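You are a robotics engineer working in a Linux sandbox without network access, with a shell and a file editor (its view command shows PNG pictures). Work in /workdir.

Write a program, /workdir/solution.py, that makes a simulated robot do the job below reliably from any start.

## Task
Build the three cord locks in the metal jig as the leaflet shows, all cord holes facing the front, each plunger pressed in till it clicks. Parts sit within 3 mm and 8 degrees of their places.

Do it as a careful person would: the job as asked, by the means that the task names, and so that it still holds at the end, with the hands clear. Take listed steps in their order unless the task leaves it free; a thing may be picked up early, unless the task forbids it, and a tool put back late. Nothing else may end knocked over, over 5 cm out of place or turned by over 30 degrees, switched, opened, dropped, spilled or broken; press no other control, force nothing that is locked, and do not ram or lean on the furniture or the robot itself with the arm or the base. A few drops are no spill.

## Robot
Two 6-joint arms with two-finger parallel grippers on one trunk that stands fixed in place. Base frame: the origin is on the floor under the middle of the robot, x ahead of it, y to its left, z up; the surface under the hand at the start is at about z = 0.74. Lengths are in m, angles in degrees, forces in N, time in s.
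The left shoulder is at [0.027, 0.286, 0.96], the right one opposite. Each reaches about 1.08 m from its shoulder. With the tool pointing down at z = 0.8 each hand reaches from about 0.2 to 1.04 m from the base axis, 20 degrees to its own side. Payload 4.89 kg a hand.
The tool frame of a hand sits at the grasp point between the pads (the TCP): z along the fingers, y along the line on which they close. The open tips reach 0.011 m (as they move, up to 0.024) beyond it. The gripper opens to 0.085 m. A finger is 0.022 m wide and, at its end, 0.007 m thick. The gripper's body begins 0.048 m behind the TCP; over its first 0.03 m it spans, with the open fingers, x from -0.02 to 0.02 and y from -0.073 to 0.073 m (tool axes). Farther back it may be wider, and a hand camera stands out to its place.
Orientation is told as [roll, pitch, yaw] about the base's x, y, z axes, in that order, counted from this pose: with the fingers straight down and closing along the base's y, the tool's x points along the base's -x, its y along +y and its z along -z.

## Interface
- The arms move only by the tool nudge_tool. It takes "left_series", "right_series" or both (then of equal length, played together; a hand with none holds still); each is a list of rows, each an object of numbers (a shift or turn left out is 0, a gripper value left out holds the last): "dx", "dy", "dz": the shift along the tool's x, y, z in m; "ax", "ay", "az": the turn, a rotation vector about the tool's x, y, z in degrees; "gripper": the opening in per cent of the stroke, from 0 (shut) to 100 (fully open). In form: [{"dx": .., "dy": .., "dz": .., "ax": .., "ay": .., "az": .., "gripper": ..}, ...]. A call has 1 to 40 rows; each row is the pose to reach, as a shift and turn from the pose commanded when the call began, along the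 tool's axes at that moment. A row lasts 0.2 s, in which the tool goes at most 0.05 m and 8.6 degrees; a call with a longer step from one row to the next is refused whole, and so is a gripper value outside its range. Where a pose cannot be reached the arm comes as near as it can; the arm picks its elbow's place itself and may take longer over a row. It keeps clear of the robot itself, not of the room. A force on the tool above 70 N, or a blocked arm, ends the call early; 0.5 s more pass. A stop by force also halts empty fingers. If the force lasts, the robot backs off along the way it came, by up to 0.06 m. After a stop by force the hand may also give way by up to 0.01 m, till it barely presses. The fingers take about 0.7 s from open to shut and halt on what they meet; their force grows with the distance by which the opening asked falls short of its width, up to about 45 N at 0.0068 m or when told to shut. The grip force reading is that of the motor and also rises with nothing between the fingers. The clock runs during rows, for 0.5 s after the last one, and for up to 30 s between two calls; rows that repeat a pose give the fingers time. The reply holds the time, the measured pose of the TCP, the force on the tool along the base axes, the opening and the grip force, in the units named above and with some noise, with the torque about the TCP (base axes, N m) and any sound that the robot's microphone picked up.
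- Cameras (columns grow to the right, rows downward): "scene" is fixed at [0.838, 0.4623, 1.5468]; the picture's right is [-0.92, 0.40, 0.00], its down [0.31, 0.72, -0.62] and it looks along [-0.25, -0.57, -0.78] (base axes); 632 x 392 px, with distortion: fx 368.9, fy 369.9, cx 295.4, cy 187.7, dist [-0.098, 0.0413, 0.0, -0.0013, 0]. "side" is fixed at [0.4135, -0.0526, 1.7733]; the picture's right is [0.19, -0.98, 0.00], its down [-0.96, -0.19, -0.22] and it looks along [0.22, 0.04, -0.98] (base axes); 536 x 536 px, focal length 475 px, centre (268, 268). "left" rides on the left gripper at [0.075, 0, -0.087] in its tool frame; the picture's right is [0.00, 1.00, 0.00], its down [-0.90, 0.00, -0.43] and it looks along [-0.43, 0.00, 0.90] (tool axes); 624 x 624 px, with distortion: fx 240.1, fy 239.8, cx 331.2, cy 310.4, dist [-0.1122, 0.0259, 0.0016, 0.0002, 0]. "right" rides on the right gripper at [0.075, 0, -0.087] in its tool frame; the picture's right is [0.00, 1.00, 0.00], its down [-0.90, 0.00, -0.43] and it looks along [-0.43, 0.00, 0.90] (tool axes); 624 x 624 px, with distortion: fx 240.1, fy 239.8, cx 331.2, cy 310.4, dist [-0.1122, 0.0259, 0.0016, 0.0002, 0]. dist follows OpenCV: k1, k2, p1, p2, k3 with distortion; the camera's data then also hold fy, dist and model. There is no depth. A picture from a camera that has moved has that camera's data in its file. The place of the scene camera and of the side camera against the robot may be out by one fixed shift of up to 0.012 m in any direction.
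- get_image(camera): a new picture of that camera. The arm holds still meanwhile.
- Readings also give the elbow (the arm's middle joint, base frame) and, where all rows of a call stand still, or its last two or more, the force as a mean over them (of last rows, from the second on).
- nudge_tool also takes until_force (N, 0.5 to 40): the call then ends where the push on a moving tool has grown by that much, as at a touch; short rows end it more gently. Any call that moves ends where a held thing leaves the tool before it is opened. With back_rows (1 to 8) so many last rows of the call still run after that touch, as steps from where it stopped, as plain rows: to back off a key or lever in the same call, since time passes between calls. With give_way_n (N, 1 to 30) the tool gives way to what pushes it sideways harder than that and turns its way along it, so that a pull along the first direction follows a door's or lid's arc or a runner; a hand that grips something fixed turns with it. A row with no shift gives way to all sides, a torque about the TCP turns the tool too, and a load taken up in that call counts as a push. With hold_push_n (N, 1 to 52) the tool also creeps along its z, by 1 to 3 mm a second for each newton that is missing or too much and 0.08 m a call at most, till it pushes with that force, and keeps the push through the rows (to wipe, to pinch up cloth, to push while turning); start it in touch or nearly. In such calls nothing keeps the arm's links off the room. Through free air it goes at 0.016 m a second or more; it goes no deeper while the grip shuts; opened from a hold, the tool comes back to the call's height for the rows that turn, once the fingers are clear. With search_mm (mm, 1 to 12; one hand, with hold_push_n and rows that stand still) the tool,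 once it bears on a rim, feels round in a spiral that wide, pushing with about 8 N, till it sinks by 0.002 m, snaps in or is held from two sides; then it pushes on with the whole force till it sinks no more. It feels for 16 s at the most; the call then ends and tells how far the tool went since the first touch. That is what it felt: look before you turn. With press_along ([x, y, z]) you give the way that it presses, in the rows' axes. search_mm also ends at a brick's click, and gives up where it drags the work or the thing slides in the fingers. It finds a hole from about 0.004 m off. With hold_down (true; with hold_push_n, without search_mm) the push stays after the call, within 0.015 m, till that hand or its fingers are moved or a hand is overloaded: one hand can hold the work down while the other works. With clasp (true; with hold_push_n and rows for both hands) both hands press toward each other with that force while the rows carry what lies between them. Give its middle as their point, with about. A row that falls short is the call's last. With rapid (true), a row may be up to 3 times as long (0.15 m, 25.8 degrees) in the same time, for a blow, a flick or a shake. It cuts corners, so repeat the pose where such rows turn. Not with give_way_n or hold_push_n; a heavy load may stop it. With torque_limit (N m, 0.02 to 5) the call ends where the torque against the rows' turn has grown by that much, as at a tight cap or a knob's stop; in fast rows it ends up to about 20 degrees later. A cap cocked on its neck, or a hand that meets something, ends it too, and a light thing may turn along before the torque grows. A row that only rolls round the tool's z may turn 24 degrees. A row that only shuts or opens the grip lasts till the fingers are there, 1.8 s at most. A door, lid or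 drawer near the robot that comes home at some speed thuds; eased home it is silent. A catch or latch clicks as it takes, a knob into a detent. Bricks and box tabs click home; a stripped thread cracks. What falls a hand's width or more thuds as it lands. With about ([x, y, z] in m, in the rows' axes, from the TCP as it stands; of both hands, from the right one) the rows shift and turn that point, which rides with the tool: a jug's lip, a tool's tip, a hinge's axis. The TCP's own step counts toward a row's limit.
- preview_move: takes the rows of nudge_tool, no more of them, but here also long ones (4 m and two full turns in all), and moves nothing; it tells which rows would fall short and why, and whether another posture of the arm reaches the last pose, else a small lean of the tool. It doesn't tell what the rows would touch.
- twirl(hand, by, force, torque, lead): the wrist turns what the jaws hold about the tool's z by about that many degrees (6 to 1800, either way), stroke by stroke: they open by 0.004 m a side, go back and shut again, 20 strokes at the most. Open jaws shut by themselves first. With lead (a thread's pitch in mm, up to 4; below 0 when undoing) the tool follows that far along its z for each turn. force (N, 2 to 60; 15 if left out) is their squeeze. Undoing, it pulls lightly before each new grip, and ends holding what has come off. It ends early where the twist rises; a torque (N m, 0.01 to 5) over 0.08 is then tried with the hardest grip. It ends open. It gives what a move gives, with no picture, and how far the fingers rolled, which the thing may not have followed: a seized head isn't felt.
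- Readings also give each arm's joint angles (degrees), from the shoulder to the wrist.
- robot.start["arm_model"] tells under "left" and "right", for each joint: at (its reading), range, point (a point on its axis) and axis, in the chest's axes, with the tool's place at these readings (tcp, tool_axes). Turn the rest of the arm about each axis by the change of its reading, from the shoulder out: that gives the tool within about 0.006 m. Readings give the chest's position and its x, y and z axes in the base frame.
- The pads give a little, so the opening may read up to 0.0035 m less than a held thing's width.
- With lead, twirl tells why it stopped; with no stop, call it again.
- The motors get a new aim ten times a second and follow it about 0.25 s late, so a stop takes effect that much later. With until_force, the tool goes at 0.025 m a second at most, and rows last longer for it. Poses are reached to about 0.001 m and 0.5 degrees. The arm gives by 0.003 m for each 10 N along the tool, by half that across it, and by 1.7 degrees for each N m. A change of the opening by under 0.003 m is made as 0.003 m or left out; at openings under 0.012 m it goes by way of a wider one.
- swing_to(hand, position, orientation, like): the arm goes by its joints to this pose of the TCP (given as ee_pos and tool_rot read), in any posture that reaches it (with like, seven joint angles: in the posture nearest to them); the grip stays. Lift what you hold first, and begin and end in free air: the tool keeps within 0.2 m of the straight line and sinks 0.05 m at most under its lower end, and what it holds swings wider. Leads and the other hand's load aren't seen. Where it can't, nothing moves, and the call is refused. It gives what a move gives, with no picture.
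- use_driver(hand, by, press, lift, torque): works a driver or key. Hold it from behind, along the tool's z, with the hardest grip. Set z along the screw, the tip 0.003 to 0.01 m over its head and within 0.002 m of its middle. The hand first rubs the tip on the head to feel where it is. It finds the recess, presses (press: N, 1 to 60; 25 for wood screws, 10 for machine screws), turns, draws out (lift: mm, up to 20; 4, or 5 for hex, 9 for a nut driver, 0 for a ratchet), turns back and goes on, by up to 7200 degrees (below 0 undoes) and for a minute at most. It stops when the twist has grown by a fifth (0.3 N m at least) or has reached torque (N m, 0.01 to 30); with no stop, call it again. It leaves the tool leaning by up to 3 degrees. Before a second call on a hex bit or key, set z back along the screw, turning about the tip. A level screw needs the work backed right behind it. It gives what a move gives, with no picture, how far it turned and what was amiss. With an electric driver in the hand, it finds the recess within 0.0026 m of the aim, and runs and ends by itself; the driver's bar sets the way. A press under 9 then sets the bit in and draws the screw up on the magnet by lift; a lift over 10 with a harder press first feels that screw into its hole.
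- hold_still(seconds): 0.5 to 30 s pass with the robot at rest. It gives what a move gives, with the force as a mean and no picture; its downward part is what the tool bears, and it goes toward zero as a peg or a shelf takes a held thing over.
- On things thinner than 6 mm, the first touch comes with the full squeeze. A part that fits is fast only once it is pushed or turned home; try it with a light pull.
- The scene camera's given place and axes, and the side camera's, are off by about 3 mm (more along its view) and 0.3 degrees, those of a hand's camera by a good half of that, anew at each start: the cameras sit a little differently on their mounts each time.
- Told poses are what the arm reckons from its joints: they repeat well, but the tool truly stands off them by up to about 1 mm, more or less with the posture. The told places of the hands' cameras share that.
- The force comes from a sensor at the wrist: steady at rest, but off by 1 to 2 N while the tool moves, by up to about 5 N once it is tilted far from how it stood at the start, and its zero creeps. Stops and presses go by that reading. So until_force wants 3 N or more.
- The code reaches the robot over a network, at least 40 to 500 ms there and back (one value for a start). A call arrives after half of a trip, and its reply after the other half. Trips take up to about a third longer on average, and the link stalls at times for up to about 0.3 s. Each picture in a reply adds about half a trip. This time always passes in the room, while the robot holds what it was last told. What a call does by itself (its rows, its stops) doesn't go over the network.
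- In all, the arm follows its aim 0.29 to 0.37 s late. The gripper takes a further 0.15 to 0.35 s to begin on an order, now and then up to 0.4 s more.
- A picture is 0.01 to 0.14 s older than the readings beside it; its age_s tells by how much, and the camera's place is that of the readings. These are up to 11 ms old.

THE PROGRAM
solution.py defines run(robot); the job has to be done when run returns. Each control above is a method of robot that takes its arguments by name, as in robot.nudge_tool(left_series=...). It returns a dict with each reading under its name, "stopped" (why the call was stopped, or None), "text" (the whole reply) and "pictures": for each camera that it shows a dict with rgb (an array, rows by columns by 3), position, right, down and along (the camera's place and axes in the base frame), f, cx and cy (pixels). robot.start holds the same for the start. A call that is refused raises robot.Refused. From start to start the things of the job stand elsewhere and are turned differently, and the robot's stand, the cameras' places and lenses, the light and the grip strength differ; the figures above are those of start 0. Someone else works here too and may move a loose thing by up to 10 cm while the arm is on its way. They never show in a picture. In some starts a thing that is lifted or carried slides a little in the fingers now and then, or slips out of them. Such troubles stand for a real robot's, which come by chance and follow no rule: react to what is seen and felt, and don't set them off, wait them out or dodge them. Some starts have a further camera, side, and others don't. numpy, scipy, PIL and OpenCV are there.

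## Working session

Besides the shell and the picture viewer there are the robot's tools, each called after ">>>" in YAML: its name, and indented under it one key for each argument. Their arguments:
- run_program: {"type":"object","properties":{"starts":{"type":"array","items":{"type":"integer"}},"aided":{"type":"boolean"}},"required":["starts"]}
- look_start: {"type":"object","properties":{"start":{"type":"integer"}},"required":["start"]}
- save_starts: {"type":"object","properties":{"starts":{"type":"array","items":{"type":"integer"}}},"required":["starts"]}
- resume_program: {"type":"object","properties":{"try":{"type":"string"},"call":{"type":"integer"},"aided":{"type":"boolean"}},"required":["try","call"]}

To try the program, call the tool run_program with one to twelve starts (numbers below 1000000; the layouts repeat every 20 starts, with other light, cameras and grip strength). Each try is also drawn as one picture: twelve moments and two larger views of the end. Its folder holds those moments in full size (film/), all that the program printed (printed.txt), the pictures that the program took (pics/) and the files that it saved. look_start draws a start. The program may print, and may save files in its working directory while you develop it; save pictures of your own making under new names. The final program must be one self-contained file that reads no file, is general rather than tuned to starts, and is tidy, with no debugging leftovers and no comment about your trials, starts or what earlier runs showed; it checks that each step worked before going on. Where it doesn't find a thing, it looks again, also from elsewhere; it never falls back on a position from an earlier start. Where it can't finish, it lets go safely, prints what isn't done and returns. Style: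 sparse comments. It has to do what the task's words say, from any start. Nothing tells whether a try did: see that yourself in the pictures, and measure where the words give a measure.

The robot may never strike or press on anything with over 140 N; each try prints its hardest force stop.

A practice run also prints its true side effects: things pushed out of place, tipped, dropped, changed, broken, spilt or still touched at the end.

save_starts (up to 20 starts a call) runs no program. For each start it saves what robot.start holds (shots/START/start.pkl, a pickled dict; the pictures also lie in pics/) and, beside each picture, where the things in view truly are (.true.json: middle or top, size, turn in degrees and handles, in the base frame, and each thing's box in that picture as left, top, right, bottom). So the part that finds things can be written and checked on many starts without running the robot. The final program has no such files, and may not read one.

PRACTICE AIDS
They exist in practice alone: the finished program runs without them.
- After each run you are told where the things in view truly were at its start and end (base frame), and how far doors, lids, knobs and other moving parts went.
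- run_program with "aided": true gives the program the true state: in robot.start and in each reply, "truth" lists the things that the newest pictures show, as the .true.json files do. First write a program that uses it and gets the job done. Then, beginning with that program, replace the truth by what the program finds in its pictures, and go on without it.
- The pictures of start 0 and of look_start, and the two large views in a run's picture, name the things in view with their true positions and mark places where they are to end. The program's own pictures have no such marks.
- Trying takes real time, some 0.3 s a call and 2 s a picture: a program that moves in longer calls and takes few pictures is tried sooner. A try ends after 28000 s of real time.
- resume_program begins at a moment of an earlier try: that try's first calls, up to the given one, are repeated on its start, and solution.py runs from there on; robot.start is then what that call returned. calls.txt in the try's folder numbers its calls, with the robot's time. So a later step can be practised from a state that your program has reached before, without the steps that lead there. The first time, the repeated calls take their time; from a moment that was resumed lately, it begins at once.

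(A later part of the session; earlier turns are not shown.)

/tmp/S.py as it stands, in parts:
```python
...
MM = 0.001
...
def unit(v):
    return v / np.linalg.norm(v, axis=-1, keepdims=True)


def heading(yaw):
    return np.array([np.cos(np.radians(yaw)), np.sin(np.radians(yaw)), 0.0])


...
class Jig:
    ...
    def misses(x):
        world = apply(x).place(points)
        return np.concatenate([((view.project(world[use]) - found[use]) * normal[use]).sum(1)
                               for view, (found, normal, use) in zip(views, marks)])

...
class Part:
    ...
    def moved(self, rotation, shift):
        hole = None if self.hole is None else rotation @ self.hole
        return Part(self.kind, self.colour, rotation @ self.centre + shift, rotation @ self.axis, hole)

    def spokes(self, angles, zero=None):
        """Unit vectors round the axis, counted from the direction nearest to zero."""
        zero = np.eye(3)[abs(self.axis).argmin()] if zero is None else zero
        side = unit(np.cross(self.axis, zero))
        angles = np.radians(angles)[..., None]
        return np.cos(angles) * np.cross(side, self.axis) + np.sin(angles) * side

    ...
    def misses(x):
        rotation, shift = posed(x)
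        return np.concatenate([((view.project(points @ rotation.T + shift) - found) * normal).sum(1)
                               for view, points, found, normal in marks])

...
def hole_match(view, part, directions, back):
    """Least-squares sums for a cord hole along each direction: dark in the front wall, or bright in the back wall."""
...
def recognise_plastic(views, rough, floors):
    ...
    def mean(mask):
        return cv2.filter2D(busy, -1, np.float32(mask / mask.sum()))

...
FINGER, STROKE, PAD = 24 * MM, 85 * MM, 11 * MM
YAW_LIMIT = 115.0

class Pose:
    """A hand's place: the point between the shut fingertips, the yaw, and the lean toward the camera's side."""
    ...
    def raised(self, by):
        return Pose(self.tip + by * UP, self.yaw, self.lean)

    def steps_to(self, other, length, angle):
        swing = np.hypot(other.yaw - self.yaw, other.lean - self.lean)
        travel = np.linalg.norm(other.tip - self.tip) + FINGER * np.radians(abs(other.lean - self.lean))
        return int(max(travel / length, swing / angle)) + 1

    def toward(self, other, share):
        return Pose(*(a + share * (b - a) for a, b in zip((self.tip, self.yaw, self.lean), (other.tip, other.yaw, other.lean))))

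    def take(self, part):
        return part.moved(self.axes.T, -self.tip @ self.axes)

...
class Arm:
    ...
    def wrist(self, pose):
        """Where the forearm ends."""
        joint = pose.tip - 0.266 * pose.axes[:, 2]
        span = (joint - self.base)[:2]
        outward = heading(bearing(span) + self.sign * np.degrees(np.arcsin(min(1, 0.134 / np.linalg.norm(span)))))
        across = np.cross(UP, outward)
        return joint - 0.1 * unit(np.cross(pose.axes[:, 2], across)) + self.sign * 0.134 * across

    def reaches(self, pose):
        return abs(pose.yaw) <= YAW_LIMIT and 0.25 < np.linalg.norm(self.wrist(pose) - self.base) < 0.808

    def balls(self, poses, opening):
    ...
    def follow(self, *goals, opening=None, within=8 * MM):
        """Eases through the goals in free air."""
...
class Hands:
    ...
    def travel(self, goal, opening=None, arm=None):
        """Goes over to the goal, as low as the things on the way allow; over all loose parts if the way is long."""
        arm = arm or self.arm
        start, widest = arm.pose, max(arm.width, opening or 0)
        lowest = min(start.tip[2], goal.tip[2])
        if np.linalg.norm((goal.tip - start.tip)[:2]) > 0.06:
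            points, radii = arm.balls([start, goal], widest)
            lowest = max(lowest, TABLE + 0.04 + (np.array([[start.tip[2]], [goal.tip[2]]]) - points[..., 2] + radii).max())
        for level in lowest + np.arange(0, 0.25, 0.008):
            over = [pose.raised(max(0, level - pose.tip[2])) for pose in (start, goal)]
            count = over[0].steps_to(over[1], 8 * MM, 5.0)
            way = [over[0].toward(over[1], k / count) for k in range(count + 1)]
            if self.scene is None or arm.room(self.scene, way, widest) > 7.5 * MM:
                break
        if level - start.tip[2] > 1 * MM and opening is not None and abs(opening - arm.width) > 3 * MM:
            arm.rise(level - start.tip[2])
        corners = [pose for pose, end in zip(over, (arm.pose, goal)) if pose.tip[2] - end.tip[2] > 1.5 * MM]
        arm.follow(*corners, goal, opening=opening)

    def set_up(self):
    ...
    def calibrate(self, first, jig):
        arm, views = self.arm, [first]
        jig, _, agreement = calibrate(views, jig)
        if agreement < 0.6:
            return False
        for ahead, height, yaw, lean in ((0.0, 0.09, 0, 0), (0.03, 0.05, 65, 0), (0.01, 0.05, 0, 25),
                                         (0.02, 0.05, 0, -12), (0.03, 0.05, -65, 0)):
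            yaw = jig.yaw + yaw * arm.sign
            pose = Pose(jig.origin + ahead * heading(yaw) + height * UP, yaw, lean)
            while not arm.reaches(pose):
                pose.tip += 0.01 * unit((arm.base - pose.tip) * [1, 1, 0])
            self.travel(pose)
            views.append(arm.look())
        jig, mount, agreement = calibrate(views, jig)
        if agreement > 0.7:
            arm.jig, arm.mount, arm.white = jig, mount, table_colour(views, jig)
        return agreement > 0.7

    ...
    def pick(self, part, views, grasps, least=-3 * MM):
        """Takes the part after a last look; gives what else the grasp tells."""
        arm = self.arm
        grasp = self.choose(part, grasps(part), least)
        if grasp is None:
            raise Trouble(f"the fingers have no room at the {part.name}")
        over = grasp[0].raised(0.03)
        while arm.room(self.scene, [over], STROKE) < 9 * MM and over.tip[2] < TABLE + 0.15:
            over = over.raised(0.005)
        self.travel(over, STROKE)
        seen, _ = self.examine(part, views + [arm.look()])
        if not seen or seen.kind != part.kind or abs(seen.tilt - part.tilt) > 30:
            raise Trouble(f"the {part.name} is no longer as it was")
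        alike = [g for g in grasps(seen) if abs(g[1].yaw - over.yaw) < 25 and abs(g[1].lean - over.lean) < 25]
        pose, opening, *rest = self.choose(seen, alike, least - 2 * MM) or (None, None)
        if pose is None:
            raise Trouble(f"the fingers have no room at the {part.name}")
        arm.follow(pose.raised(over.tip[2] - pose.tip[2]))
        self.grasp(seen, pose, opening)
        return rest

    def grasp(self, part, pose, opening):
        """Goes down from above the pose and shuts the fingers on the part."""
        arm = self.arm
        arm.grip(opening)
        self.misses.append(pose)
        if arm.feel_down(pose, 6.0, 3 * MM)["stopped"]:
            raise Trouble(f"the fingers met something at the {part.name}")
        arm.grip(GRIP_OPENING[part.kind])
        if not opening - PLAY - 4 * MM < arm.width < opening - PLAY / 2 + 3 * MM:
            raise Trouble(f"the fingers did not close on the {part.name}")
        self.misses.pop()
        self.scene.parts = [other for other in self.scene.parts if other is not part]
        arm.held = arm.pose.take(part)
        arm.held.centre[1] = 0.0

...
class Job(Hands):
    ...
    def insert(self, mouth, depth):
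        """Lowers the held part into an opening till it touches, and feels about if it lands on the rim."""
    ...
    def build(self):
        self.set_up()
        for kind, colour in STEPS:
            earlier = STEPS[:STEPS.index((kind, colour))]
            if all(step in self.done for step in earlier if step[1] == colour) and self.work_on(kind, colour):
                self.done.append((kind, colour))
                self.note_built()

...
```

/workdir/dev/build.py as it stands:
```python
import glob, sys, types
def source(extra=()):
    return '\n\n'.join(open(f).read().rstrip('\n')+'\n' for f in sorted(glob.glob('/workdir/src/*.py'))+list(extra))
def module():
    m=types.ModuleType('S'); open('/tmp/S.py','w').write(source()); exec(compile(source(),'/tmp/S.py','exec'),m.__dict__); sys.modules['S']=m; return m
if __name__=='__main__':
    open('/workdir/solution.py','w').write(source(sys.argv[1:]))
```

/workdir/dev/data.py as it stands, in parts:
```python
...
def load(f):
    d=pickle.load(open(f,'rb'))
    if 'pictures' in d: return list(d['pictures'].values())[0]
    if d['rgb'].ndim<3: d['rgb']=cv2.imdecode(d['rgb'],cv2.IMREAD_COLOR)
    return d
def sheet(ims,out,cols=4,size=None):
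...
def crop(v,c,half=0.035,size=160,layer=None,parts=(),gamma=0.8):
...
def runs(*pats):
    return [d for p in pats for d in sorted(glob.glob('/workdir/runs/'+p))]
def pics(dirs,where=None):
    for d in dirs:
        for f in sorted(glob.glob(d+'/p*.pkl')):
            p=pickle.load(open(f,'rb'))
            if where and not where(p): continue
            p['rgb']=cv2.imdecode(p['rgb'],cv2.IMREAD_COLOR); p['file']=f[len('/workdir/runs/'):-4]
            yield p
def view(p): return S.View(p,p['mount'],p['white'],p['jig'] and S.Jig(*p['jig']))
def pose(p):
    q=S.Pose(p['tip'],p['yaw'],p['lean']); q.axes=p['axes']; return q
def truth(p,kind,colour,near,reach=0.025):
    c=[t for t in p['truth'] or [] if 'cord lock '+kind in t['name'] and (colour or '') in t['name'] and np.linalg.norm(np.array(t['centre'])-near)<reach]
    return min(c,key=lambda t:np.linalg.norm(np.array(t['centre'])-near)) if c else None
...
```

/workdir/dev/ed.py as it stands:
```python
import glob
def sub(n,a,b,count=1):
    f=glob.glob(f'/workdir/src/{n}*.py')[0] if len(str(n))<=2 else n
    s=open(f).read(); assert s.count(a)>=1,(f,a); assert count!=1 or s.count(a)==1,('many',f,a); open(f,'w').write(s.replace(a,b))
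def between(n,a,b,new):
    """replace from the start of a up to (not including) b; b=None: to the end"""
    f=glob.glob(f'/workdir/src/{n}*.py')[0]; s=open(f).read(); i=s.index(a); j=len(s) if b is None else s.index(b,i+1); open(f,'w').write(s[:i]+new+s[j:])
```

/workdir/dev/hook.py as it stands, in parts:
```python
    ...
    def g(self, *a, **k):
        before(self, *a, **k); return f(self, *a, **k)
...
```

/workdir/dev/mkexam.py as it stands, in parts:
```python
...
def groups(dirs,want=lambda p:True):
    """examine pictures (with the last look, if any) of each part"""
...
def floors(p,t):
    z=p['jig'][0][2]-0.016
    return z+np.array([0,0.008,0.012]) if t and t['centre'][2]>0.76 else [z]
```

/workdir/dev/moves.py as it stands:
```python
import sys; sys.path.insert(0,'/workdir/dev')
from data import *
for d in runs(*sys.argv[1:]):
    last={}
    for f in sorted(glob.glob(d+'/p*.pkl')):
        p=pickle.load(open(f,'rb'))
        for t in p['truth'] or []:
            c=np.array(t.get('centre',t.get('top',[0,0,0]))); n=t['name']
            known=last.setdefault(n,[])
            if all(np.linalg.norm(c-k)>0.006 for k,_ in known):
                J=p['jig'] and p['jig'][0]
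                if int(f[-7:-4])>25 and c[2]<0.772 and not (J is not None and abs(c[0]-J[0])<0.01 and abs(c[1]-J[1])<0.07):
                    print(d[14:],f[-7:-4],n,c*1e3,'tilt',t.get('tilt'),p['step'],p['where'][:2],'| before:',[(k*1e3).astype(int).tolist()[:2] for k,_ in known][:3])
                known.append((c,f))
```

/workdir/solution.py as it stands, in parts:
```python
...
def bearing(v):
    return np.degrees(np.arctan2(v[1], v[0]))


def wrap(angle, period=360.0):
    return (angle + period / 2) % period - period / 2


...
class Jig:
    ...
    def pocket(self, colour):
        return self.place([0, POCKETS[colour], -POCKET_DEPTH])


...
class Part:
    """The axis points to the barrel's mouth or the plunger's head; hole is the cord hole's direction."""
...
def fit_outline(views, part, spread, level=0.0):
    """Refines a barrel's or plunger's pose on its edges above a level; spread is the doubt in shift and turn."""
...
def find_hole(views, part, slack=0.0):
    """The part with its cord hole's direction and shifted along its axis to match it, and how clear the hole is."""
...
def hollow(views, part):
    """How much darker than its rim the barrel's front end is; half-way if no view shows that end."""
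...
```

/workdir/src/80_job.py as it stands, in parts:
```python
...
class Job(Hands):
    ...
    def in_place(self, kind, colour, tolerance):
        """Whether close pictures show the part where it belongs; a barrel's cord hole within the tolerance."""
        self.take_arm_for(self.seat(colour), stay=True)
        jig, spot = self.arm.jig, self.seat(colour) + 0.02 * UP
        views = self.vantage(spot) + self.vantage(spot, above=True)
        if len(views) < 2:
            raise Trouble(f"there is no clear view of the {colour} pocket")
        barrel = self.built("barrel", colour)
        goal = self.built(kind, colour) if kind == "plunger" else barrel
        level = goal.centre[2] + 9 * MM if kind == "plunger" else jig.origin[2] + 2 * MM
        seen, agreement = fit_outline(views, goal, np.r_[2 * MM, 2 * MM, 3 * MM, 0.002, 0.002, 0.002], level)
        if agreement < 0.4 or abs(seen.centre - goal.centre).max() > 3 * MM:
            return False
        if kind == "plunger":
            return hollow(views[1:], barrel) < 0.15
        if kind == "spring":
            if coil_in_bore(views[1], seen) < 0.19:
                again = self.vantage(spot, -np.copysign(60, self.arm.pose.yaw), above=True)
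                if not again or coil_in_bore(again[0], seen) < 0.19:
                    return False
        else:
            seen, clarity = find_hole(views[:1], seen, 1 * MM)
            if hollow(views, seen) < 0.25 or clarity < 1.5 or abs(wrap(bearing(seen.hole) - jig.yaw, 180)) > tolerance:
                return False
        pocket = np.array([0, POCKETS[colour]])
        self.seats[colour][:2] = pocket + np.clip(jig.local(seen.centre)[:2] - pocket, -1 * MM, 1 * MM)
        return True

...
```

```bash
cd /workdir && python - <<'E'
import sys; sys.path.insert(0,'dev')
from ed import *
sub(60,'''    def reaches(self, pose):
        return abs(pose.yaw) <= YAW_LIMIT and 0.25 < np.linalg.norm(self.wrist(pose) - self.base) < 0.808
''','''    def stretch(self, pose):
        return np.linalg.norm(self.wrist(pose) - self.base)

    def reaches(self, pose):
        return abs(pose.yaw) <= YAW_LIMIT and 0.25 < self.stretch(pose) < FULL_STRETCH

    def route(self, start, goal):
        """The corners and the poses of a way that bends toward the shoulder where it would be out of reach."""
        middle = start.toward(goal, 0.5)
        limit = max(FULL_STRETCH, self.stretch(start), self.stretch(goal)) + 1 * MM
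        for bend in np.arange(0, 0.2, 0.02):
            corners = [start, self.drawn_in(middle, bend), goal] if bend else [start, goal]
            way = [a.toward(b, share) for a, b in zip(corners, corners[1:])
                   for share in np.linspace(0, 1, a.steps_to(b, 8 * MM, 5.0) + 1)]
            if max(map(self.stretch, way)) < limit:
                break
        return corners, way

    def drawn_in(self, pose, by):
        return Pose(pose.tip + by * unit((self.base - pose.tip) * [1, 1, 0]), pose.yaw, pose.lean)
''')
sub(60,'YAW_LIMIT = 115.0','YAW_LIMIT, FULL_STRETCH = 115.0, 0.808')
sub(70,'''            over = [pose.raised(max(0, level - pose.tip[2])) for pose in (start, goal)]
            count = over[0].steps_to(over[1], 8 * MM, 5.0)
            way = [over[0].toward(over[1], k / count) for k in range(count + 1)]
''','''            corners, way = arm.route(*(pose.raised(max(0, level - pose.tip[2])) for pose in (start, goal)))
''')
sub(70,'''        corners = [pose for pose, end in zip(over, (arm.pose, goal)) if pose.tip[2] - end.tip[2] > 1.5 * MM]
        arm.follow(*corners, goal, opening=opening)
''','''        corners = [pose for pose in corners if all(pose.steps_to(end, 2.5 * MM, 1.0) > 1 for end in (arm.pose, goal))]
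        arm.follow(*corners, goal, opening=opening)
''')
sub(70,'''                pose.tip += 0.01 * unit((arm.base - pose.tip) * [1, 1, 0])
''','''                pose = arm.drawn_in(pose, 0.01)
''')
sub(70,'''        over = grasp[0].raised(0.03)
        while''','''        self.misses.append(grasp[0])
        over = grasp[0].raised(0.03)
        while''')
sub(70,'''        alike = [g for g in grasps(seen) if abs(g[1].yaw - over.yaw) < 25 and abs(g[1].lean - over.lean) < 25]
''','''        self.misses.pop()
        alike = [g for g in grasps(seen) if abs(g[1].yaw - over.yaw) < 25 and abs(g[1].lean - over.lean) < 25]
''')
E
python dev/build.py dev/hook.py; python - <<'E'
import sys; sys.path.insert(0,'/workdir/dev')
import build,pickle,numpy as np
S=build.module()
class R: start=pickle.load(open('/workdir/shots/0/start.pkl','rb'))
a=S.Arm(R,'right')
c,w=a.route(S.Pose([0.8237,-0.0845,0.7773],0,0),S.Pose([0.749,-0.088,0.782],90,-52))
print([(p.tip,p.yaw,p.lean) for p in c],max(map(a.stretch,w)))
E
```

```text
[(array([ 0.8237, -0.0845,  0.7773]), 0.0, 0.0), (array([ 0.75000712, -0.10295913,  0.77965   ]), 45.0, -26.0), (array([ 0.749, -0.088,  0.782]), 90.0, -52.0)] 0.8005384304174721
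```

>>> run_program:
  starts: [97,100,101,102,103,104,107,109]
  aided: true

```text
start 97: the program ran to its end; ended at 868 s after 418 calls; force stops 0; side effects: none; picture: runs/014_start97/film.png
truly, at the start (base frame, m): red cord lock barrel middle [0.664, 0.108, 0.756], turned 96.0 degrees; cord lock spring middle [0.807, 0.062, 0.747], turned 119.0 degrees; black cord lock barrel middle [0.835, 0.0, 0.756], turned -31.0 degrees; cord lock spring middle [0.802, -0.072, 0.747], turned 102.0 degrees; teal cord lock barrel middle [0.64, 0.31, 0.756], turned 63.0 degrees; cord lock spring middle [0.67, -0.087, 0.746], turned -176.0 degrees; red cord lock plunger middle [0.792, -0.197, 0.763], turned -88.0 degrees; black cord lock plunger middle [0.672, -0.201, 0.763], turned -88.0 degrees; teal cord lock plunger middle [0.732, -0.199, 0.763], turned -88.0 degrees; barrel block middle [0.77, 0.255, 0.746], turned -90.0 degrees; brass bag foot middle [0.71, -0.29, 0.754], turned -90.0 degrees; spring block middle [0.731, -0.171, 0.746], turned -88.0 degrees; brass bag foot middle [0.71, -0.35, 0.754], turned -90.0 degrees; brass bag foot middle [0.78, -0.29, 0.754], turned -90.0 degrees; brass bag foot middle [0.78, -0.35, 0.754], turned -90.0 degrees
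truly, at the end (base frame, m): red cord lock barrel middle [0.746, 0.131, 0.761], turned 90.0 degrees; cord lock spring middle [0.747, 0.069, 0.756], turned 129.0 degrees; black cord lock barrel middle [0.746, 0.07, 0.761], turned -90.0 degrees; teal cord lock barrel middle [0.747, 0.01, 0.761], turned 91.0 degrees; cord lock spring middle [0.746, 0.13, 0.756], turned 9.0 degrees; red cord lock plunger middle [0.746, 0.131, 0.778], turned -89.0 degrees; black cord lock plunger middle [0.746, 0.07, 0.778], turned -89.0 degrees; teal cord lock plunger middle [0.747, 0.011, 0.778], turned -89.0 degrees; brass bag foot middle [0.71, -0.35, 0.754], turned -90.0 degrees; brass bag foot middle [0.71, -0.29, 0.754], turned -90.0 degrees; brass bag foot middle [0.78, -0.35, 0.754], turned -90.0 degrees; red bottom panel middle [0.81, -0.52, 0.755], turned -90.0 degrees; brass bag foot middle [0.78, -0.29, 0.754], turned -90.0 degrees
At the teal lock's barrel, the teal barrel slipped out of the fingers; looking again.
At the red lock's plunger, the red plunger slipped out of the fingers; looking again.
All three cord locks are built.

start 100: the program ran to its end; ended at 485 s after 263 calls; force stops 0; side effects: none; picture: runs/014_start100/film.png
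truly, at the start (base frame, m): red cord lock barrel middle [0.778, 0.236, 0.756], turned 4.0 degrees; cord lock spring middle [0.608, -0.072, 0.747], turned 43.0 degrees; black cord lock barrel middle [0.827, -0.121, 0.756], turned -96.0 degrees; cord lock spring middle [0.757, -0.147, 0.747], turned -4.0 degrees; teal cord lock barrel middle [0.555, -0.122, 0.756], turned 24.0 degrees; cord lock spring middle [0.547, 0.039, 0.747], turned -76.0 degrees; red cord lock plunger middle [0.787, -0.343, 0.763], turned -84.0 degrees; black cord lock plunger middle [0.668, -0.355, 0.763], turned -84.0 degrees; teal cord lock plunger middle [0.727, -0.349, 0.763], turned -84.0 degrees; brass bag foot middle [0.66, -0.44, 0.754], turned -90.0 degrees; brass bag foot middle [0.66, -0.5, 0.754], turned -90.0 degrees; brass bag foot middle [0.73, -0.44, 0.754], turned -90.0 degrees; spring block middle [0.724, -0.321, 0.746], turned -84.0 degrees; brass bag foot middle [0.73, -0.5, 0.754], turned -90.0 degrees; barrel block middle [0.72, 0.105, 0.746], turned -90.0 degrees; red bottom panel middle [0.76, -0.67, 0.755], turned -90.0 degrees
truly, at the end (base frame, m): red cord lock barrel middle [0.695, -0.02, 0.761], turned 90.0 degrees; cord lock spring middle [0.696, -0.08, 0.756], turned 45.0 degrees; black cord lock barrel middle [0.696, -0.08, 0.761], turned -90.0 degrees; cord lock spring middle [0.696, -0.14, 0.756], turned -16.0 degrees; teal cord lock barrel middle [0.695, -0.14, 0.761], turned 90.0 degrees; red cord lock plunger middle [0.695, -0.02, 0.778], turned -87.0 degrees; black cord lock plunger middle [0.696, -0.08, 0.778], turned -89.0 degrees; teal cord lock plunger middle [0.695, -0.14, 0.778], turned -85.0 degrees; brass bag foot middle [0.66, -0.44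, 0.754], turned -90.0 degrees; brass bag foot middle [0.66, -0.5, 0.754], turned -90.0 degrees; brass bag foot middle [0.73, -0.44, 0.754], turned -90.0 degrees; brass bag foot middle [0.73, -0.5, 0.754], turned -90.0 degrees; spring block middle [0.724, -0.321, 0.746], turned -84.0 degrees
All three cord locks are built.

start 101: the program ran to its end; ended at 553 s after 277 calls; force stops 0; side effects: none; picture: runs/014_start101/film.png
truly, at the start (base frame, m): red cord lock barrel middle [0.5, 0.01, 0.756], turned 16.0 degrees; cord lock spring middle [0.499, -0.32, 0.747], turned 135.0 degrees; black cord lock barrel middle [0.72, 0.011, 0.756], turned 139.0 degrees; cord lock spring middle [0.747, -0.068, 0.747], turned -101.0 degrees; teal cord lock barrel middle [0.704, -0.058, 0.756], turned -31.0 degrees; cord lock spring middle [0.554, -0.301, 0.747], turned -14.0 degrees; red cord lock plunger middle [0.734, -0.26, 0.763], turned -95.0 degrees; black cord lock plunger middle [0.614, -0.249, 0.763], turned -95.0 degrees; teal cord lock plunger middle [0.674, -0.254, 0.763], turned -95.0 degrees; brass bag foot middle [0.61, -0.39, 0.754], turned -90.0 degrees; brass bag foot middle [0.61, -0.45, 0.754], turned -90.0 degrees; brass bag foot middle [0.68, -0.39, 0.754], turned -90.0 degrees; brass bag foot middle [0.68, -0.45, 0.754], turned -90.0 degrees; barrel block middle [0.67, 0.155, 0.746], turned -90.0 degrees; spring block middle [0.677, -0.226, 0.746], turned -95.0 degrees; red bottom panel middle [0.71, -0.62, 0.755], turned -90.0 degrees
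truly, at the end (base frame, m): red cord lock barrel middle [0.646, 0.03, 0.761], turned 90.0 degrees; cord lock spring middle [0.646, -0.03, 0.756], turned 109.0 degrees; black cord lock barrel middle [0.646, -0.031, 0.761], turned 90.0 degrees; cord lock spring middle [0.646, 0.03, 0.756], turned -114.0 degrees; teal cord lock barrel middle [0.645, -0.089, 0.761], turned -91.0 degrees; cord lock spring middle [0.644, -0.09, 0.756], turned -20.0 degrees; red cord lock plunger middle [0.646, 0.03, 0.778], turned -90.0 degrees; black cord lock plunger middle [0.646, -0.031, 0.778], turned -92.0 degrees; teal cord lock plunger middle [0.645, -0.089, 0.778], turned -87.0 degrees; brass bag foot middle [0.61, -0.45, 0.754], turned -90.0 degrees; brass bag foot middle [0.61, -0.39, 0.754], turned -90.0 degrees; brass bag foot middle [0.68, -0.45, 0.754], turned -90.0 degrees; brass bag foot middle [0.68, -0.39, 0.754], turned -90.0 degrees; red bottom panel middle [0.71, -0.62, 0.755], turned -90.0 degrees; spring block middle [0.677, -0.226, 0.746], turned -95.0 degrees; panel rest middle [0.755, -0.62, 0.747], turned -90.0 degrees
All three cord locks are built.

start 102: the program ran to its end; ended at 633 s after 295 calls; force stops 0; side effects: none; picture: runs/014_start102/film.png
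truly, at the start (base frame, m): red cord lock barrel middle [0.729, 0.079, 0.756], turned 120.0 degrees; cord lock spring middle [0.77, -0.088, 0.747], turned -65.0 degrees; black cord lock barrel middle [0.693, 0.17, 0.756], turned -147.0 degrees; cord lock spring middle [0.74, -0.014, 0.747], turned 1.0 degrees; teal cord lock barrel middle [0.717, 0.348, 0.756], turned -20.0 degrees; cord lock spring middle [0.478, -0.196, 0.747], turned -57.0 degrees; red cord lock plunger middle [0.861, -0.117, 0.749], turned -18.0 degrees; black cord lock plunger middle [0.563, -0.156, 0.763], turned -87.0 degrees; teal cord lock plunger middle [0.623, -0.152, 0.763], turned -87.0 degrees; barrel block middle [0.67, 0.255, 0.746], turned -90.0 degrees; spring block middle [0.621, -0.124, 0.746], turned -87.0 degrees; brass bag foot middle [0.61, -0.29, 0.754], turned -90.0 degrees; brass bag foot middle [0.68, -0.29, 0.754], turned -90.0 degrees; brass bag foot middle [0.61, -0.35, 0.754], turned -90.0 degrees; leaflet middle [0.928, 0.154, 0.873], turned -101.0 degrees; brass bag foot middle [0.68, -0.35, 0.754], turned -90.0 degrees
truly, at the end (base frame, m): red cord lock barrel middle [0.647, 0.13, 0.761], turned 89.0 degrees; cord lock spring middle [0.645, 0.01, 0.756], turned -50.0 degrees; black cord lock barrel middle [0.646, 0.07, 0.761], turned -90.0 degrees; cord lock spring middle [0.646, 0.07, 0.756], turned 11.0 degrees; teal cord lock barrel middle [0.645, 0.01, 0.761], turned -90.0 degrees; cord lock spring middle [0.647, 0.13, 0.756], turned -48.0 degrees; red cord lock plunger middle [0.647, 0.13, 0.778], turned -90.0 degrees; black cord lock plunger middle [0.646, 0.07, 0.778], turned -87.0 degrees; teal cord lock plunger middle [0.645, 0.01, 0.778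], turned -89.0 degrees; brass bag foot middle [0.61, -0.35, 0.754], turned -90.0 degrees; brass bag foot middle [0.61, -0.29, 0.754], turned -90.0 degrees; brass bag foot middle [0.68, -0.35, 0.754], turned -90.0 degrees; red bottom panel middle [0.71, -0.52, 0.755], turned -90.0 degrees; brass bag foot middle [0.68, -0.29, 0.754], turned -90.0 degrees; barrel block middle [0.67, 0.255, 0.746], turned -90.0 degrees; panel rest middle [0.755, -0.52, 0.747], turned -90.0 degrees
All three cord locks are built.

start 103: the program ran to its end; ended at 491 s after 270 calls; force stops 0; side effects: none; picture: runs/014_start103/film.png
truly, at the start (base frame, m): red cord lock barrel middle [0.586, 0.084, 0.756], turned 151.0 degrees; cord lock spring middle [0.902, 0.137, 0.747], turned 157.0 degrees; black cord lock barrel middle [0.814, 0.106, 0.756], turned 70.0 degrees; cord lock spring middle [0.681, 0.207, 0.747], turned 79.0 degrees; teal cord lock barrel middle [0.85, 0.032, 0.756], turned 97.0 degrees; cord lock spring middle [0.67, 0.082, 0.747], turned 100.0 degrees; red cord lock plunger middle [0.891, -0.153, 0.763], turned -59.0 degrees; black cord lock plunger middle [0.787, -0.214, 0.763], turned -59.0 degrees; teal cord lock plunger middle [0.839, -0.183, 0.763], turned -59.0 degrees; barrel block middle [0.77, 0.255, 0.746], turned -90.0 degrees; brass bag foot middle [0.71, -0.35, 0.754], turned -90.0 degrees; brass bag foot middle [0.71, -0.29, 0.754], turned -90.0 degrees; brass bag foot middle [0.78, -0.35, 0.754], turned -90.0 degrees; brass bag foot middle [0.78, -0.29, 0.754], turned -90.0 degrees; red bottom panel middle [0.81, -0.52, 0.755], turned -90.0 degrees; panel rest middle [0.855, -0.52, 0.747], turned -90.0 degrees
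truly, at the end (base frame, m): red cord lock barrel middle [0.746, 0.13, 0.761], turned 88.0 degrees; cord lock spring middle [0.746, 0.01, 0.756], turned 173.0 degrees; black cord lock barrel middle [0.746, 0.07, 0.761], turned 90.0 degrees; cord lock spring middle [0.746, 0.07, 0.756], turned 19.0 degrees; teal cord lock barrel middle [0.746, 0.01, 0.761], turned 91.0 degrees; red cord lock plunger middle [0.746, 0.13, 0.778], turned -93.0 degrees; black cord lock plunger middle [0.746, 0.07, 0.778], turned -89.0 degrees; teal cord lock plunger middle [0.746, 0.01, 0.778], turned -88.0 degrees; brass bag foot middle [0.71, -0.35, 0.754], turned -90.0 degrees; brass bag foot middle [0.71, -0.29, 0.754], turned -90.0 degrees; brass bag foot middle [0.78, -0.35, 0.754], turned -90.0 degrees; red bottom panel middle [0.81, -0.52, 0.755], turned -90.0 degrees; brass bag foot middle [0.78, -0.29, 0.754], turned -90.0 degrees
All three cord locks are built.

start 104: the program ran to its end; ended at 657 s after 324 calls; force stops 0; side effects: none; picture: runs/014_start104/film.png
truly, at the start (base frame, m): red cord lock barrel middle [0.626, 0.151, 0.756], turned 34.0 degrees; cord lock spring middle [0.595, -0.137, 0.747], turned 37.0 degrees; black cord lock barrel middle [0.704, 0.32, 0.756], turned 109.0 degrees; cord lock spring middle [0.575, 0.081, 0.747], turned -29.0 degrees; teal cord lock barrel middle [0.801, 0.321, 0.756], turned -174.0 degrees; cord lock spring middle [0.778, 0.022, 0.747], turned -68.0 degrees; red cord lock plunger middle [0.874, -0.14, 0.749], turned -47.0 degrees; black cord lock plunger middle [0.654, -0.147, 0.763], turned -93.0 degrees; teal cord lock plunger middle [0.713, -0.151, 0.763], turned -93.0 degrees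; barrel block middle [0.72, 0.255, 0.746], turned -90.0 degrees; spring block middle [0.715, -0.123, 0.746], turned -93.0 degrees; brass bag foot middle [0.66, -0.29, 0.754], turned -90.0 degrees; brass bag foot middle [0.73, -0.29, 0.754], turned -90.0 degrees; brass bag foot middle [0.66, -0.35, 0.754], turned -90.0 degrees; leaflet middle [0.962, 0.195, 0.873], turned -89.0 degrees; brass bag foot middle [0.73, -0.35, 0.754], turned -90.0 degrees
truly, at the end (base frame, m): red cord lock barrel middle [0.697, 0.13, 0.761], turned 90.0 degrees; cord lock spring middle [0.697, 0.011, 0.756], turned 40.0 degrees; black cord lock barrel middle [0.695, 0.07, 0.761], turned 89.0 degrees; cord lock spring middle [0.697, 0.129, 0.756], turned -29.0 degrees; teal cord lock barrel middle [0.696, 0.01, 0.761], turned -91.0 degrees; cord lock spring middle [0.696, 0.071, 0.756], turned -86.0 degrees; red cord lock plunger middle [0.697, 0.13, 0.778], turned -90.0 degrees; black cord lock plunger middle [0.695, 0.07, 0.778], turned -90.0 degrees; teal cord lock plunger middle [0.696, 0.01, 0.778], turned -91.0 degrees; brass bag foot middle [0.66, -0.35, 0.754], turned -90.0 degrees; brass bag foot middle [0.73, -0.35, 0.754], turned -90.0 degrees; red bottom panel middle [0.76, -0.52, 0.755], turned -90.0 degrees; brass bag foot middle [0.73, -0.29, 0.754], turned -90.0 degrees; barrel block middle [0.72, 0.255, 0.746], turned -90.0 degrees; panel rest middle [0.805, -0.52, 0.747], turned -90.0 degrees
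The teal lock's barrel does not sit right; looking again.
All three cord locks are built.

start 107: the program ran to its end; ended at 578 s after 320 calls; force stops 0; side effects: none; picture: runs/014_start107/film.png
truly, at the start (base frame, m): red cord lock barrel middle [0.568, 0.347, 0.756], turned -138.0 degrees; cord lock spring middle [0.707, -0.008, 0.747], turned -114.0 degrees; black cord lock barrel middle [0.431, 0.139, 0.756], turned -173.0 degrees; cord lock spring middle [0.403, 0.06, 0.747], turned 170.0 degrees; teal cord lock barrel middle [0.492, 0.041, 0.756], turned -150.0 degrees; cord lock spring middle [0.526, -0.264, 0.747], turned 11.0 degrees; red cord lock plunger middle [0.681, -0.177, 0.763], turned -84.0 degrees; black cord lock plunger middle [0.562, -0.19, 0.763], turned -84.0 degrees; teal cord lock plunger middle [0.622, -0.184, 0.763], turned -84.0 degrees; barrel block middle [0.62, 0.255, 0.746], turned -90.0 degrees; brass bag foot middle [0.63, -0.29, 0.754], turned -90.0 degrees; spring block middle [0.618, -0.156, 0.746], turned -84.0 degrees; brass bag foot middle [0.56, -0.29, 0.754], turned -90.0 degrees; brass bag foot middle [0.63, -0.35, 0.754], turned -90.0 degrees; brass bag foot middle [0.56, -0.35, 0.754], turned -90.0 degrees; leaflet middle [0.838, 0.101, 0.873], turned -87.0 degrees
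truly, at the end (base frame, m): red cord lock barrel middle [0.597, 0.131, 0.761], turned -90.0 degrees; cord lock spring middle [0.597, 0.069, 0.756], turned -102.0 degrees; black cord lock barrel middle [0.597, 0.07, 0.761], turned -90.0 degrees; cord lock spring middle [0.597, 0.131, 0.756], turned 160.0 degrees; teal cord lock barrel middle [0.596, 0.01, 0.761], turned -90.0 degrees; red cord lock plunger middle [0.597, 0.131, 0.778], turned -88.0 degrees; black cord lock plunger middle [0.597, 0.07, 0.778], turned -90.0 degrees; teal cord lock plunger middle [0.596, 0.01, 0.778], turned -90.0 degrees; brass bag foot middle [0.56, -0.35, 0.754], turned -90.0 degrees; brass bag foot middle [0.56, -0.29, 0.754], turned -90.0 degrees; brass bag foot middle [0.63, -0.35, 0.754], turned -90.0 degrees; red bottom panel middle [0.66, -0.52, 0.755], turned -90.0 degrees; brass bag foot middle [0.63, -0.29, 0.754], turned -90.0 degrees; barrel block middle [0.62, 0.255, 0.746], turned -90.0 degrees; panel rest middle [0.705, -0.52, 0.747], turned -90.0 degrees; bottom stiffener middle [0.747, -0.52, 0.756], turned -90.0 degrees
At the teal lock's barrel, no loose teal barrel was found; looking again.
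All three cord locks are built.

start 109: the program ran to its end; ended at 805 s after 383 calls; force stops 0; side effects: none; picture: runs/014_start109/film.png
truly, at the start (base frame, m): red cord lock barrel middle [0.448, 0.021, 0.756], turned -143.0 degrees; cord lock spring middle [0.506, -0.052, 0.747], turned -68.0 degrees; black cord lock barrel middle [0.448, 0.214, 0.756], turned 77.0 degrees; cord lock spring middle [0.747, -0.036, 0.747], turned -54.0 degrees; teal cord lock barrel middle [0.504, 0.086, 0.756], turned -102.0 degrees; cord lock spring middle [0.68, -0.004, 0.747], turned 73.0 degrees; red cord lock plunger middle [0.68, -0.286, 0.749], turned 64.0 degrees; black cord lock plunger middle [0.498, -0.237, 0.763], turned -88.0 degrees; teal cord lock plunger middle [0.558, -0.235, 0.763], turned -88.0 degrees; barrel block middle [0.62, 0.205, 0.746], turned -90.0 degrees; brass bag foot middle [0.63, -0.34, 0.754], turned -90.0 degrees; brass bag foot middle [0.56, -0.34, 0.754], turned -90.0 degrees; brass bag foot middle [0.63, -0.4, 0.754], turned -90.0 degrees; spring block middle [0.557, -0.207, 0.746], turned -88.0 degrees; brass bag foot middle [0.56, -0.4, 0.754], turned -90.0 degrees; leaflet middle [0.9, -0.07, 0.873], turned -87.0 degrees
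truly, at the end (base frame, m): red cord lock barrel middle [0.597, 0.08, 0.761], turned -90.0 degrees; cord lock spring middle [0.597, 0.08, 0.756], turned -92.0 degrees; black cord lock barrel middle [0.596, 0.02, 0.761], turned 91.0 degrees; cord lock spring middle [0.596, -0.04, 0.756], turned -51.0 degrees; teal cord lock barrel middle [0.596, -0.04, 0.761], turned -90.0 degrees; cord lock spring middle [0.595, 0.02, 0.756], turned 79.0 degrees; red cord lock plunger middle [0.597, 0.08, 0.778], turned 91.0 degrees; black cord lock plunger middle [0.596, 0.02, 0.778], turned -89.0 degrees; teal cord lock plunger middle [0.596, -0.04, 0.778], turned -91.0 degrees; brass bag foot middle [0.56, -0.4, 0.754], turned -90.0 degrees; brass bag foot middle [0.56, -0.34, 0.754], turned -90.0 degrees; brass bag foot middle [0.63, -0.4, 0.754], turned -90.0 degrees; brass bag foot middle [0.63, -0.34, 0.754], turned -90.0 degrees; red bottom panel middle [0.66, -0.57, 0.755], turned -90.0 degrees; spring block middle [0.557, -0.207, 0.746], turned -88.0 degrees; panel rest middle [0.705, -0.57, 0.747], turned -90.0 degrees
At the red lock's barrel, the red barrel slipped out of the fingers; looking again.
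At the black lock's barrel, no loose black barrel was found; looking again.
All three cord locks are built.
```

```bash
cd /workdir && python dev/moves.py '014*107' '014*109' '014*104' | cut -c1-200; grep -n "INHAND\|IDENT" runs/014_start100/log.txt | tail -12 | cut -c1-160; grep -n "INHAND\|IDENT" runs/014_start104/log.txt | sed -n 7,18p | cut -c1-160; cat dev/yaws.py; python dev/yaws.py '014*104' | cut -c1-400
```

```text
014_start107 039 teal cord lock barrel [430.   7. 756.] tilt 0 ('barrel', 'teal') ['vantage', 'examine'] | before: [[492, 41]]
014_start109 051 black cord lock barrel [470. 166. 756.] tilt 0 ('barrel', 'black') ['vantage', 'examine'] | before: [[448, 214]]
014_start109 107 red cord lock plunger [ 395. -218.  755.] tilt 0 ('plunger', 'red') ['vantage', 'examine'] | before: [[680, -286]]
014_start104 079 bottom stiffener [ 847. -520.  756.] tilt 0 ('plunger', 'red') ['vantage', 'examine'] | before: []
014_start104 083 red cord lock plunger [577. -10. 755.] tilt 0 ('plunger', 'red') ['vantage', 'examine'] | before: [[874, -140]]
129:IDENT p61 spring -> ('spring', array([ 756.8, -147.9,  747.2]), 0, False)
131:IDENT p62 spring -> ('spring', array([ 756.8, -147.9,  747.2]), 0, False)
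138:INHAND spring (array([ 0. , -0.5,  0. ]), 0.0, 0.0)
147:IDENT p68 red plunger -> ('red plunger', array([ 786.8, -343. ,  762.1]), 0, 3)
149:IDENT p69 red plunger -> ('red plunger', array([ 786.8, -343.1,  762.1]), 0, 3)
156:INHAND red plunger (array([ 0. , -0.6, -1. ]), np.float64(0.0), np.float64(0.2))
167:IDENT p75 black plunger -> ('black plunger', array([ 667.7, -355.2,  761.9]), 0, -175)
169:IDENT p76 black plunger -> ('black plunger', array([ 667.7, -355.2,  761.9]), 0, 5)
176:INHAND black plunger (array([-0. , -0.6, -0.5]), np.float64(-0.3), np.float64(-1.2))
187:IDENT p82 teal plunger -> ('teal plunger', array([ 727.2, -349.2,  761.9]), 0, 3)
189:IDENT p83 teal plunger -> ('teal plunger', array([ 727.2, -349.3,  761.9]), 0, -178)
196:INHAND teal plunger (array([ 0. , -0.4, -0. ]), np.float64(-0.2), np.float64(-1.2))
72:IDENT p41 teal barrel -> ('teal barrel', array([800.8, 321.8, 756.9]), 0, 97)
74:IDENT p42 teal barrel -> ('teal barrel', array([800.9, 321.8, 756.9]), 0, 97)
81:INHAND teal barrel (array([0. , 0.5, 0. ]), np.float64(-0.1), np.float64(-0.4))
109:IDENT p61 spring -> ('spring', array([575.3,  80.2, 746.1]), 0, False)
111:IDENT p62 spring -> ('spring', array([575.3,  80.2, 746.1]), 0, False)
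118:INHAND spring (array([ 0. , -0.6,  0. ]), 0.0, 0.0)
127:IDENT p67 spring -> ('spring', array([778.1,  23. , 747.2]), 0, False)
129:IDENT p68 spring -> ('spring', array([778.1,  23. , 747.2]), 0, False)
136:INHAND spring (array([0. , 0.2, 0. ]), 0.0, 0.0)
148:IDENT p73 spring -> ('spring', array([ 594.5, -138.5,  746.1]), 0, False)
150:IDENT p74 spring -> ('spring', array([ 594.5, -138.5,  746.1]), 0, False)
157:INHAND spring (array([ 0. , -0.4,  0. ]), 0.0, 0.0)
import sys; sys.path.insert(0,'/workdir/dev')
from data import *
for d in runs(*sys.argv[1:]):
    H={}
    for f in sorted(glob.glob(d+'/p*.pkl')):
        p=pickle.load(open(f,'rb'))
        for t in p['truth'] or []:
            if 'lock barrel' in t['name'] and abs(t['centre'][2]-0.761)<0.0015 and abs(t['centre'][0]-p['jig'][0][0] if p['jig'] else 1)<0.005:
                h=H.setdefault(t['name'].split()[0],[]); y=int(S.wrap(t['yaw']-90,180))
                if not h or h[-1][1]!=y: h.append((p['step'][0][0]+p['step'][1][0],y))
    print(d[14:],' | '.join(k+' '+' '.join('%s:%d'%x for x in h) for k,h in H.items()))
014_start104 red br:0 | black bb:-1 | teal bt:-1
```

```bash
cd /workdir && sed -n 1,200p dev/mkexam.py | head -40; cat > dev/t_104.py <<'E'
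import sys; sys.path.insert(0,'/workdir/dev')
from data import *
from solution import *
E
cat > dev/t_104.py <<'E'
import sys; sys.path.insert(0,'/workdir/dev')
from data import *
ims=[]
ps=list(pics(runs('014*104'),lambda p:'in_place' in p['where'] and p['step']==('barrel','teal')))
for a,b in zip(ps[::2],ps[1::2]):
    vs=[view(a),view(b)]; jig=vs[0].jig
    barrel=S.Part('barrel','teal',jig.pocket('teal')+0.0165*S.UP)
    seen,ag=S.fit_outline(vs,barrel,np.r_[.002,.002,.003,.002,.002,.002],jig.origin[2]+0.002)
    s2,cl=S.find_hole(vs[:1],seen,0.001)
    print(a['file'],a['yaw'],a['lean'],b['yaw'],b['lean'],(seen.centre-barrel.centre)*1e3,ag,S.hollow(vs,s2),cl,S.wrap(S.bearing(s2.hole)-jig.yaw,180),jig.yaw)
    ims+=[crop(v,barrel.centre,0.04,300,parts=[seen]) for v in vs]
sheet(ims,'v/t104.png',4)
E
python dev/t_104.py
```

```text
import sys; sys.path.insert(0,'/workdir/dev')
from data import *
MM=1e-3
def groups(dirs,want=lambda p:True):
    """examine pictures (with the last look, if any) of each part"""
    for d in dirs:
        g=[]
        for p in pics([d],lambda p:'examine' in p['where'] or 'pick' in p['where']):
            if 'pick' in p['where']:
                if g and want(g[0]): yield g+[p]
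                g=[]
            else:
                if g and (np.abs(g[0]['rough'][2]-p['rough'][2]).max()>1e-6 or int(p['file'][-3:])-int(g[-1]['file'][-3:])>1):
                    if want(g[0]): yield g
                    g=[]
                g.append(p)
def checks(dirs,want=lambda p:True):
    for d in dirs:
        g=[]
        for p in pics([d],lambda p:'in_place' in p['where'] and want(p)):
            g.append(p)
            if len(g)==2: yield g; g=[]
def floors(p,t):
    z=p['jig'][0][2]-0.016
    return z+np.array([0,0.008,0.012]) if t and t['centre'][2]>0.76 else [z]
014_start104/p044 0.0 34.9 0.2 0.1 [ 0.27 -0.02 -0.14] 0.37962962962962965 0.4197377155420733 5.708993683564048 -1.0305931604895022 0.07251294499800631
014_start104/p058 0.0 34.7 0.1 0.2 [-0.48  0.41  0.08] 0.6851851851851852 0.49090767615261904 6.484722745655224 -0.380111571580386 -0.18195080859897883
```

View /workdir/v/t104.png

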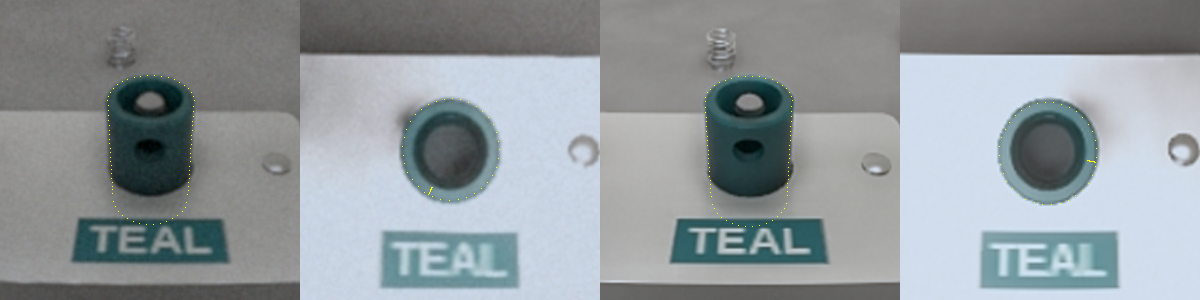

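```bash
cd /workdir && cat > dev/t_agree.py <<'E'
import sys; sys.path.insert(0,'/workdir/dev')
from data import *
from multiprocessing import Pool
def one(d):
    out=[]; prev=None
    for p in pics([d],lambda p:'in_place' in p['where']):
        if prev is not None and prev['lean']>15 and abs(p['lean'])<25 and int(p['file'][-3:])-int(prev['file'][-3:])==1:
            vs=[view(prev),view(p)]; jig=vs[0].jig
            aim=prev['tip']-0.03*S.heading(prev['yaw'])
            colour=min(S.POCKETS,key=lambda c:np.linalg.norm((jig.pocket(c)-aim)[:2]))
            for kind,lev in (('barrel',0.0165),('plunger',0.033)):
                goal=S.Part(kind,colour,jig.pocket(colour)+lev*S.UP)
                level=goal.centre[2]+0.009 if kind=='plunger' else jig.origin[2]+0.002
                seen,ag=S.fit_outline(vs,goal,np.r_[.002,.002,.003,.002,.002,.002],level)
                there=truth(p,kind,colour,goal.centre,0.004) is not None
                pl=truth(p,'plunger',colour,goal.centre,0.03) is not None
                if kind=='barrel' and pl: continue
                b=S.Part('barrel',colour,jig.pocket(colour)+0.0165*S.UP)
                out.append((kind,colour,there,ag,abs(seen.centre-goal.centre).max()*1e3,S.hollow(vs[1:],b) if kind=='plunger' else S.hollow(vs,seen),p['file']))
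        prev=p
    return out
if __name__=='__main__':
    R=sum(Pool(3).map(one,runs(*sys.argv[1:])),[])
    for kind in ('barrel','plunger'):
        for col in S.POCKETS:
            for there in (True,False):
                a=np.array([r[3:6] for r in R if r[:3]==(kind,col,there)])
                if len(a): print(kind,col,there,len(a),'agree',np.percentile(a[:,0],[0,10,50,100]),'off',np.percentile(a[:,1],[0,50,100]),'hollow',np.percentile(a[:,2],[0,50,100]))
E
time python dev/t_agree.py '011*' '012*' '014*'
```

```text
barrel red True 45 agree [0.71 0.84 0.9  1.  ] off [0.29 0.55 1.11] hollow [0.41 0.52 0.6 ]
barrel red False 2 agree [0. 0. 0. 0.] off [0. 0. 0.] hollow [-0.04 -0.03 -0.03]
barrel black True 44 agree [0.56 0.68 0.78 0.86] off [0.12 0.52 1.79] hollow [0.34 0.48 0.57]
barrel black False 2 agree [0.58 0.58 0.59 0.6 ] off [4.74 5.32 5.91] hollow [-0.19 -0.12 -0.06]
barrel teal True 55 agree [0.38 0.79 0.91 1.  ] off [0.17 0.62 1.62] hollow [0.43 0.53 0.61]
barrel teal False 3 agree [0.   0.   0.   0.45] off [0.   0.   9.16] hollow [-0.05 -0.05  0.01]
plunger red True 20 agree [1. 1. 1. 1.] off [0.3  0.72 1.06] hollow [-0.17 -0.13 -0.09]
plunger red False 47 agree [0.   0.62 0.62 0.63] off [0.   1.77 3.66] hollow [-0.05  0.54  0.63]
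plunger black True 20 agree [0.99 1.   1.   1.  ] off [0.33 0.65 1.14] hollow [-0.3  -0.22 -0.16]
plunger black False 46 agree [0.   0.61 0.62 0.69] off [0.   0.86 2.9 ] hollow [-0.3   0.46  0.57]
plunger teal True 19 agree [0.71 0.83 0.99 1.  ] off [0.43 0.93 1.29] hollow [-0.21 -0.13 -0.09]
plunger teal False 58 agree [0.   0.18 0.62 0.64] off [0.   2.11 5.07] hollow [-0.13  0.52  0.64]
real	0m17.485s
user	0m30.749s
sys	0m1.297s
```

```bash
cd /workdir && python - <<'E'
import sys; sys.path.insert(0,'dev')
from ed import *
sub(80,'agreement < 0.4 or','agreement < 0.25 or')
E
cat > dev/t_hole2.py <<'E'
import sys; sys.path.insert(0,'/workdir/dev')
from mkexam import *
from multiprocessing import Pool
def fh(views,part,parts,slack=0.001):
    angles,best=np.arange(0.0,180,2),(-np.inf,None)
    for shift in np.arange(-slack,slack+1e-4,5e-4):
        match,norm=sum(S.hole_match(v,q.moved(np.eye(3),shift*q.axis),part.spokes(angles),back) for v,q in zip(views,parts) for back in range(1+(part.kind=='barrel')))
        score=match/np.sqrt(norm+10); at=score.argmax()
        if score[at]>best[0]:
            b,p,a=score.take([at-1,at,at+1],mode='wrap'); best=p,part.spokes(angles[at]+(b-a)/min(b-2*p+a,-1e-9))
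    return best[1]
def one(d):
    out=[]
    for g in groups([d],lambda p:p['rough'][0]!='spring'):
        if len(g)<4: continue
        k,c,cen,ax=g[0]['rough']; t=truth(g[-1],k,c,cen)
        if not t or t['tilt']>5: continue
        vs=[view(p) for p in g]; fl=floors(g[0],t)
        part=S.recognise_plastic(vs,S.Part(k,c,cen,ax),fl)
        if part is None or part.hole is None: continue
        e=lambda h:S.wrap(S.bearing(h)-t['yaw']-90,180)
        ps=[S.fit_outline([v],part,np.r_[1e-3,1e-3,2e-4,.001,.001,.001],max(fl))[0] for v in vs]
        out.append((k,c,e(part.hole),e(fh(vs,part,ps)),S.wrap(t['yaw']+90,180),g[0]['file']))
    return out
if __name__=='__main__':
    R=sum(Pool(3).map(one,runs(*sys.argv[1:])),[])
    for k in ('barrel','plunger'):
        for c in S.POCKETS:
            a=np.array([r[2:4] for r in R if r[:2]==(k,c)]); print(k,c,len(a),'mean',a.mean(0),'sd',a.std(0),'max',abs(a).max(0))
    for r in R:
        if max(abs(r[2]),abs(r[3]))>2.5: print(r[0],r[1],np.round(r[2:5],1),r[5])
E
time python dev/t_hole2.py '011*' '012*' '014*'
```

```text
barrel red 25 mean [ 0.05 -0.06] sd [0.83 0.72] max [1.77 1.69]
barrel black 22 mean [ 0.04 -0.12] sd [0.83 0.92] max [1.9  2.63]
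barrel teal 25 mean [0.1  0.01] sd [0.58 0.55] max [1.26 1.21]
plunger red 21 mean [-1.16 -1.19] sd [1.79 1.29] max [5.56 4.92]
plunger black 20 mean [-1.89 -1.94] sd [1.17 1.08] max [3.77 3.99]
plunger teal 19 mean [-2.03 -1.97] sd [1.05 1.02] max [3.99 4.57]
plunger black [-3.  -3.6 -3. ] 011_start64/p079
plunger teal [-3.  -3.5 25. ] 011_start68/p113
plunger red [-5.6 -4.9 19. ] 011_start69/p095
plunger black [-2.5 -2.6 -5. ] 011_start70/p083
barrel black [ -0.1  -2.6 -70. ] 011_start75/p037
plunger black [-2.9 -2.3  3. ] 012_start66/p082
plunger teal [-3.2 -2.5  3. ] 012_start66/p090
plunger red [ -2.6  -2.3 -66. ] 012_start96/p092
plunger black [ -3.4  -3.6 -20. ] 012_start96/p100
plunger teal [ -4.   -4.6 -20. ] 012_start96/p108
plunger black [-2.9 -2.3  2. ] 012_start97/p171
plunger red [-3.2 -2.6  6. ] 014_start100/p066
plunger teal [-4. -3.  6.] 014_start100/p080
plunger teal [-2.4 -2.7  3. ] 014_start102/p085
plunger teal [-2.7 -2.9 31. ] 014_start103/p081
plunger red [-4.5 -3.  20. ] 014_start109/p107
plunger black [-3.3 -4.   2. ] 014_start109/p115
plunger teal [-2.9 -2.6  2. ] 014_start109/p122
plunger red [-2.6 -2.   2. ] 014_start97/p086
plunger black [-3.8 -2.9  2. ] 014_start97/p119
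real	4m17.146s
user	8m24.215s
sys	0m0.947s
```

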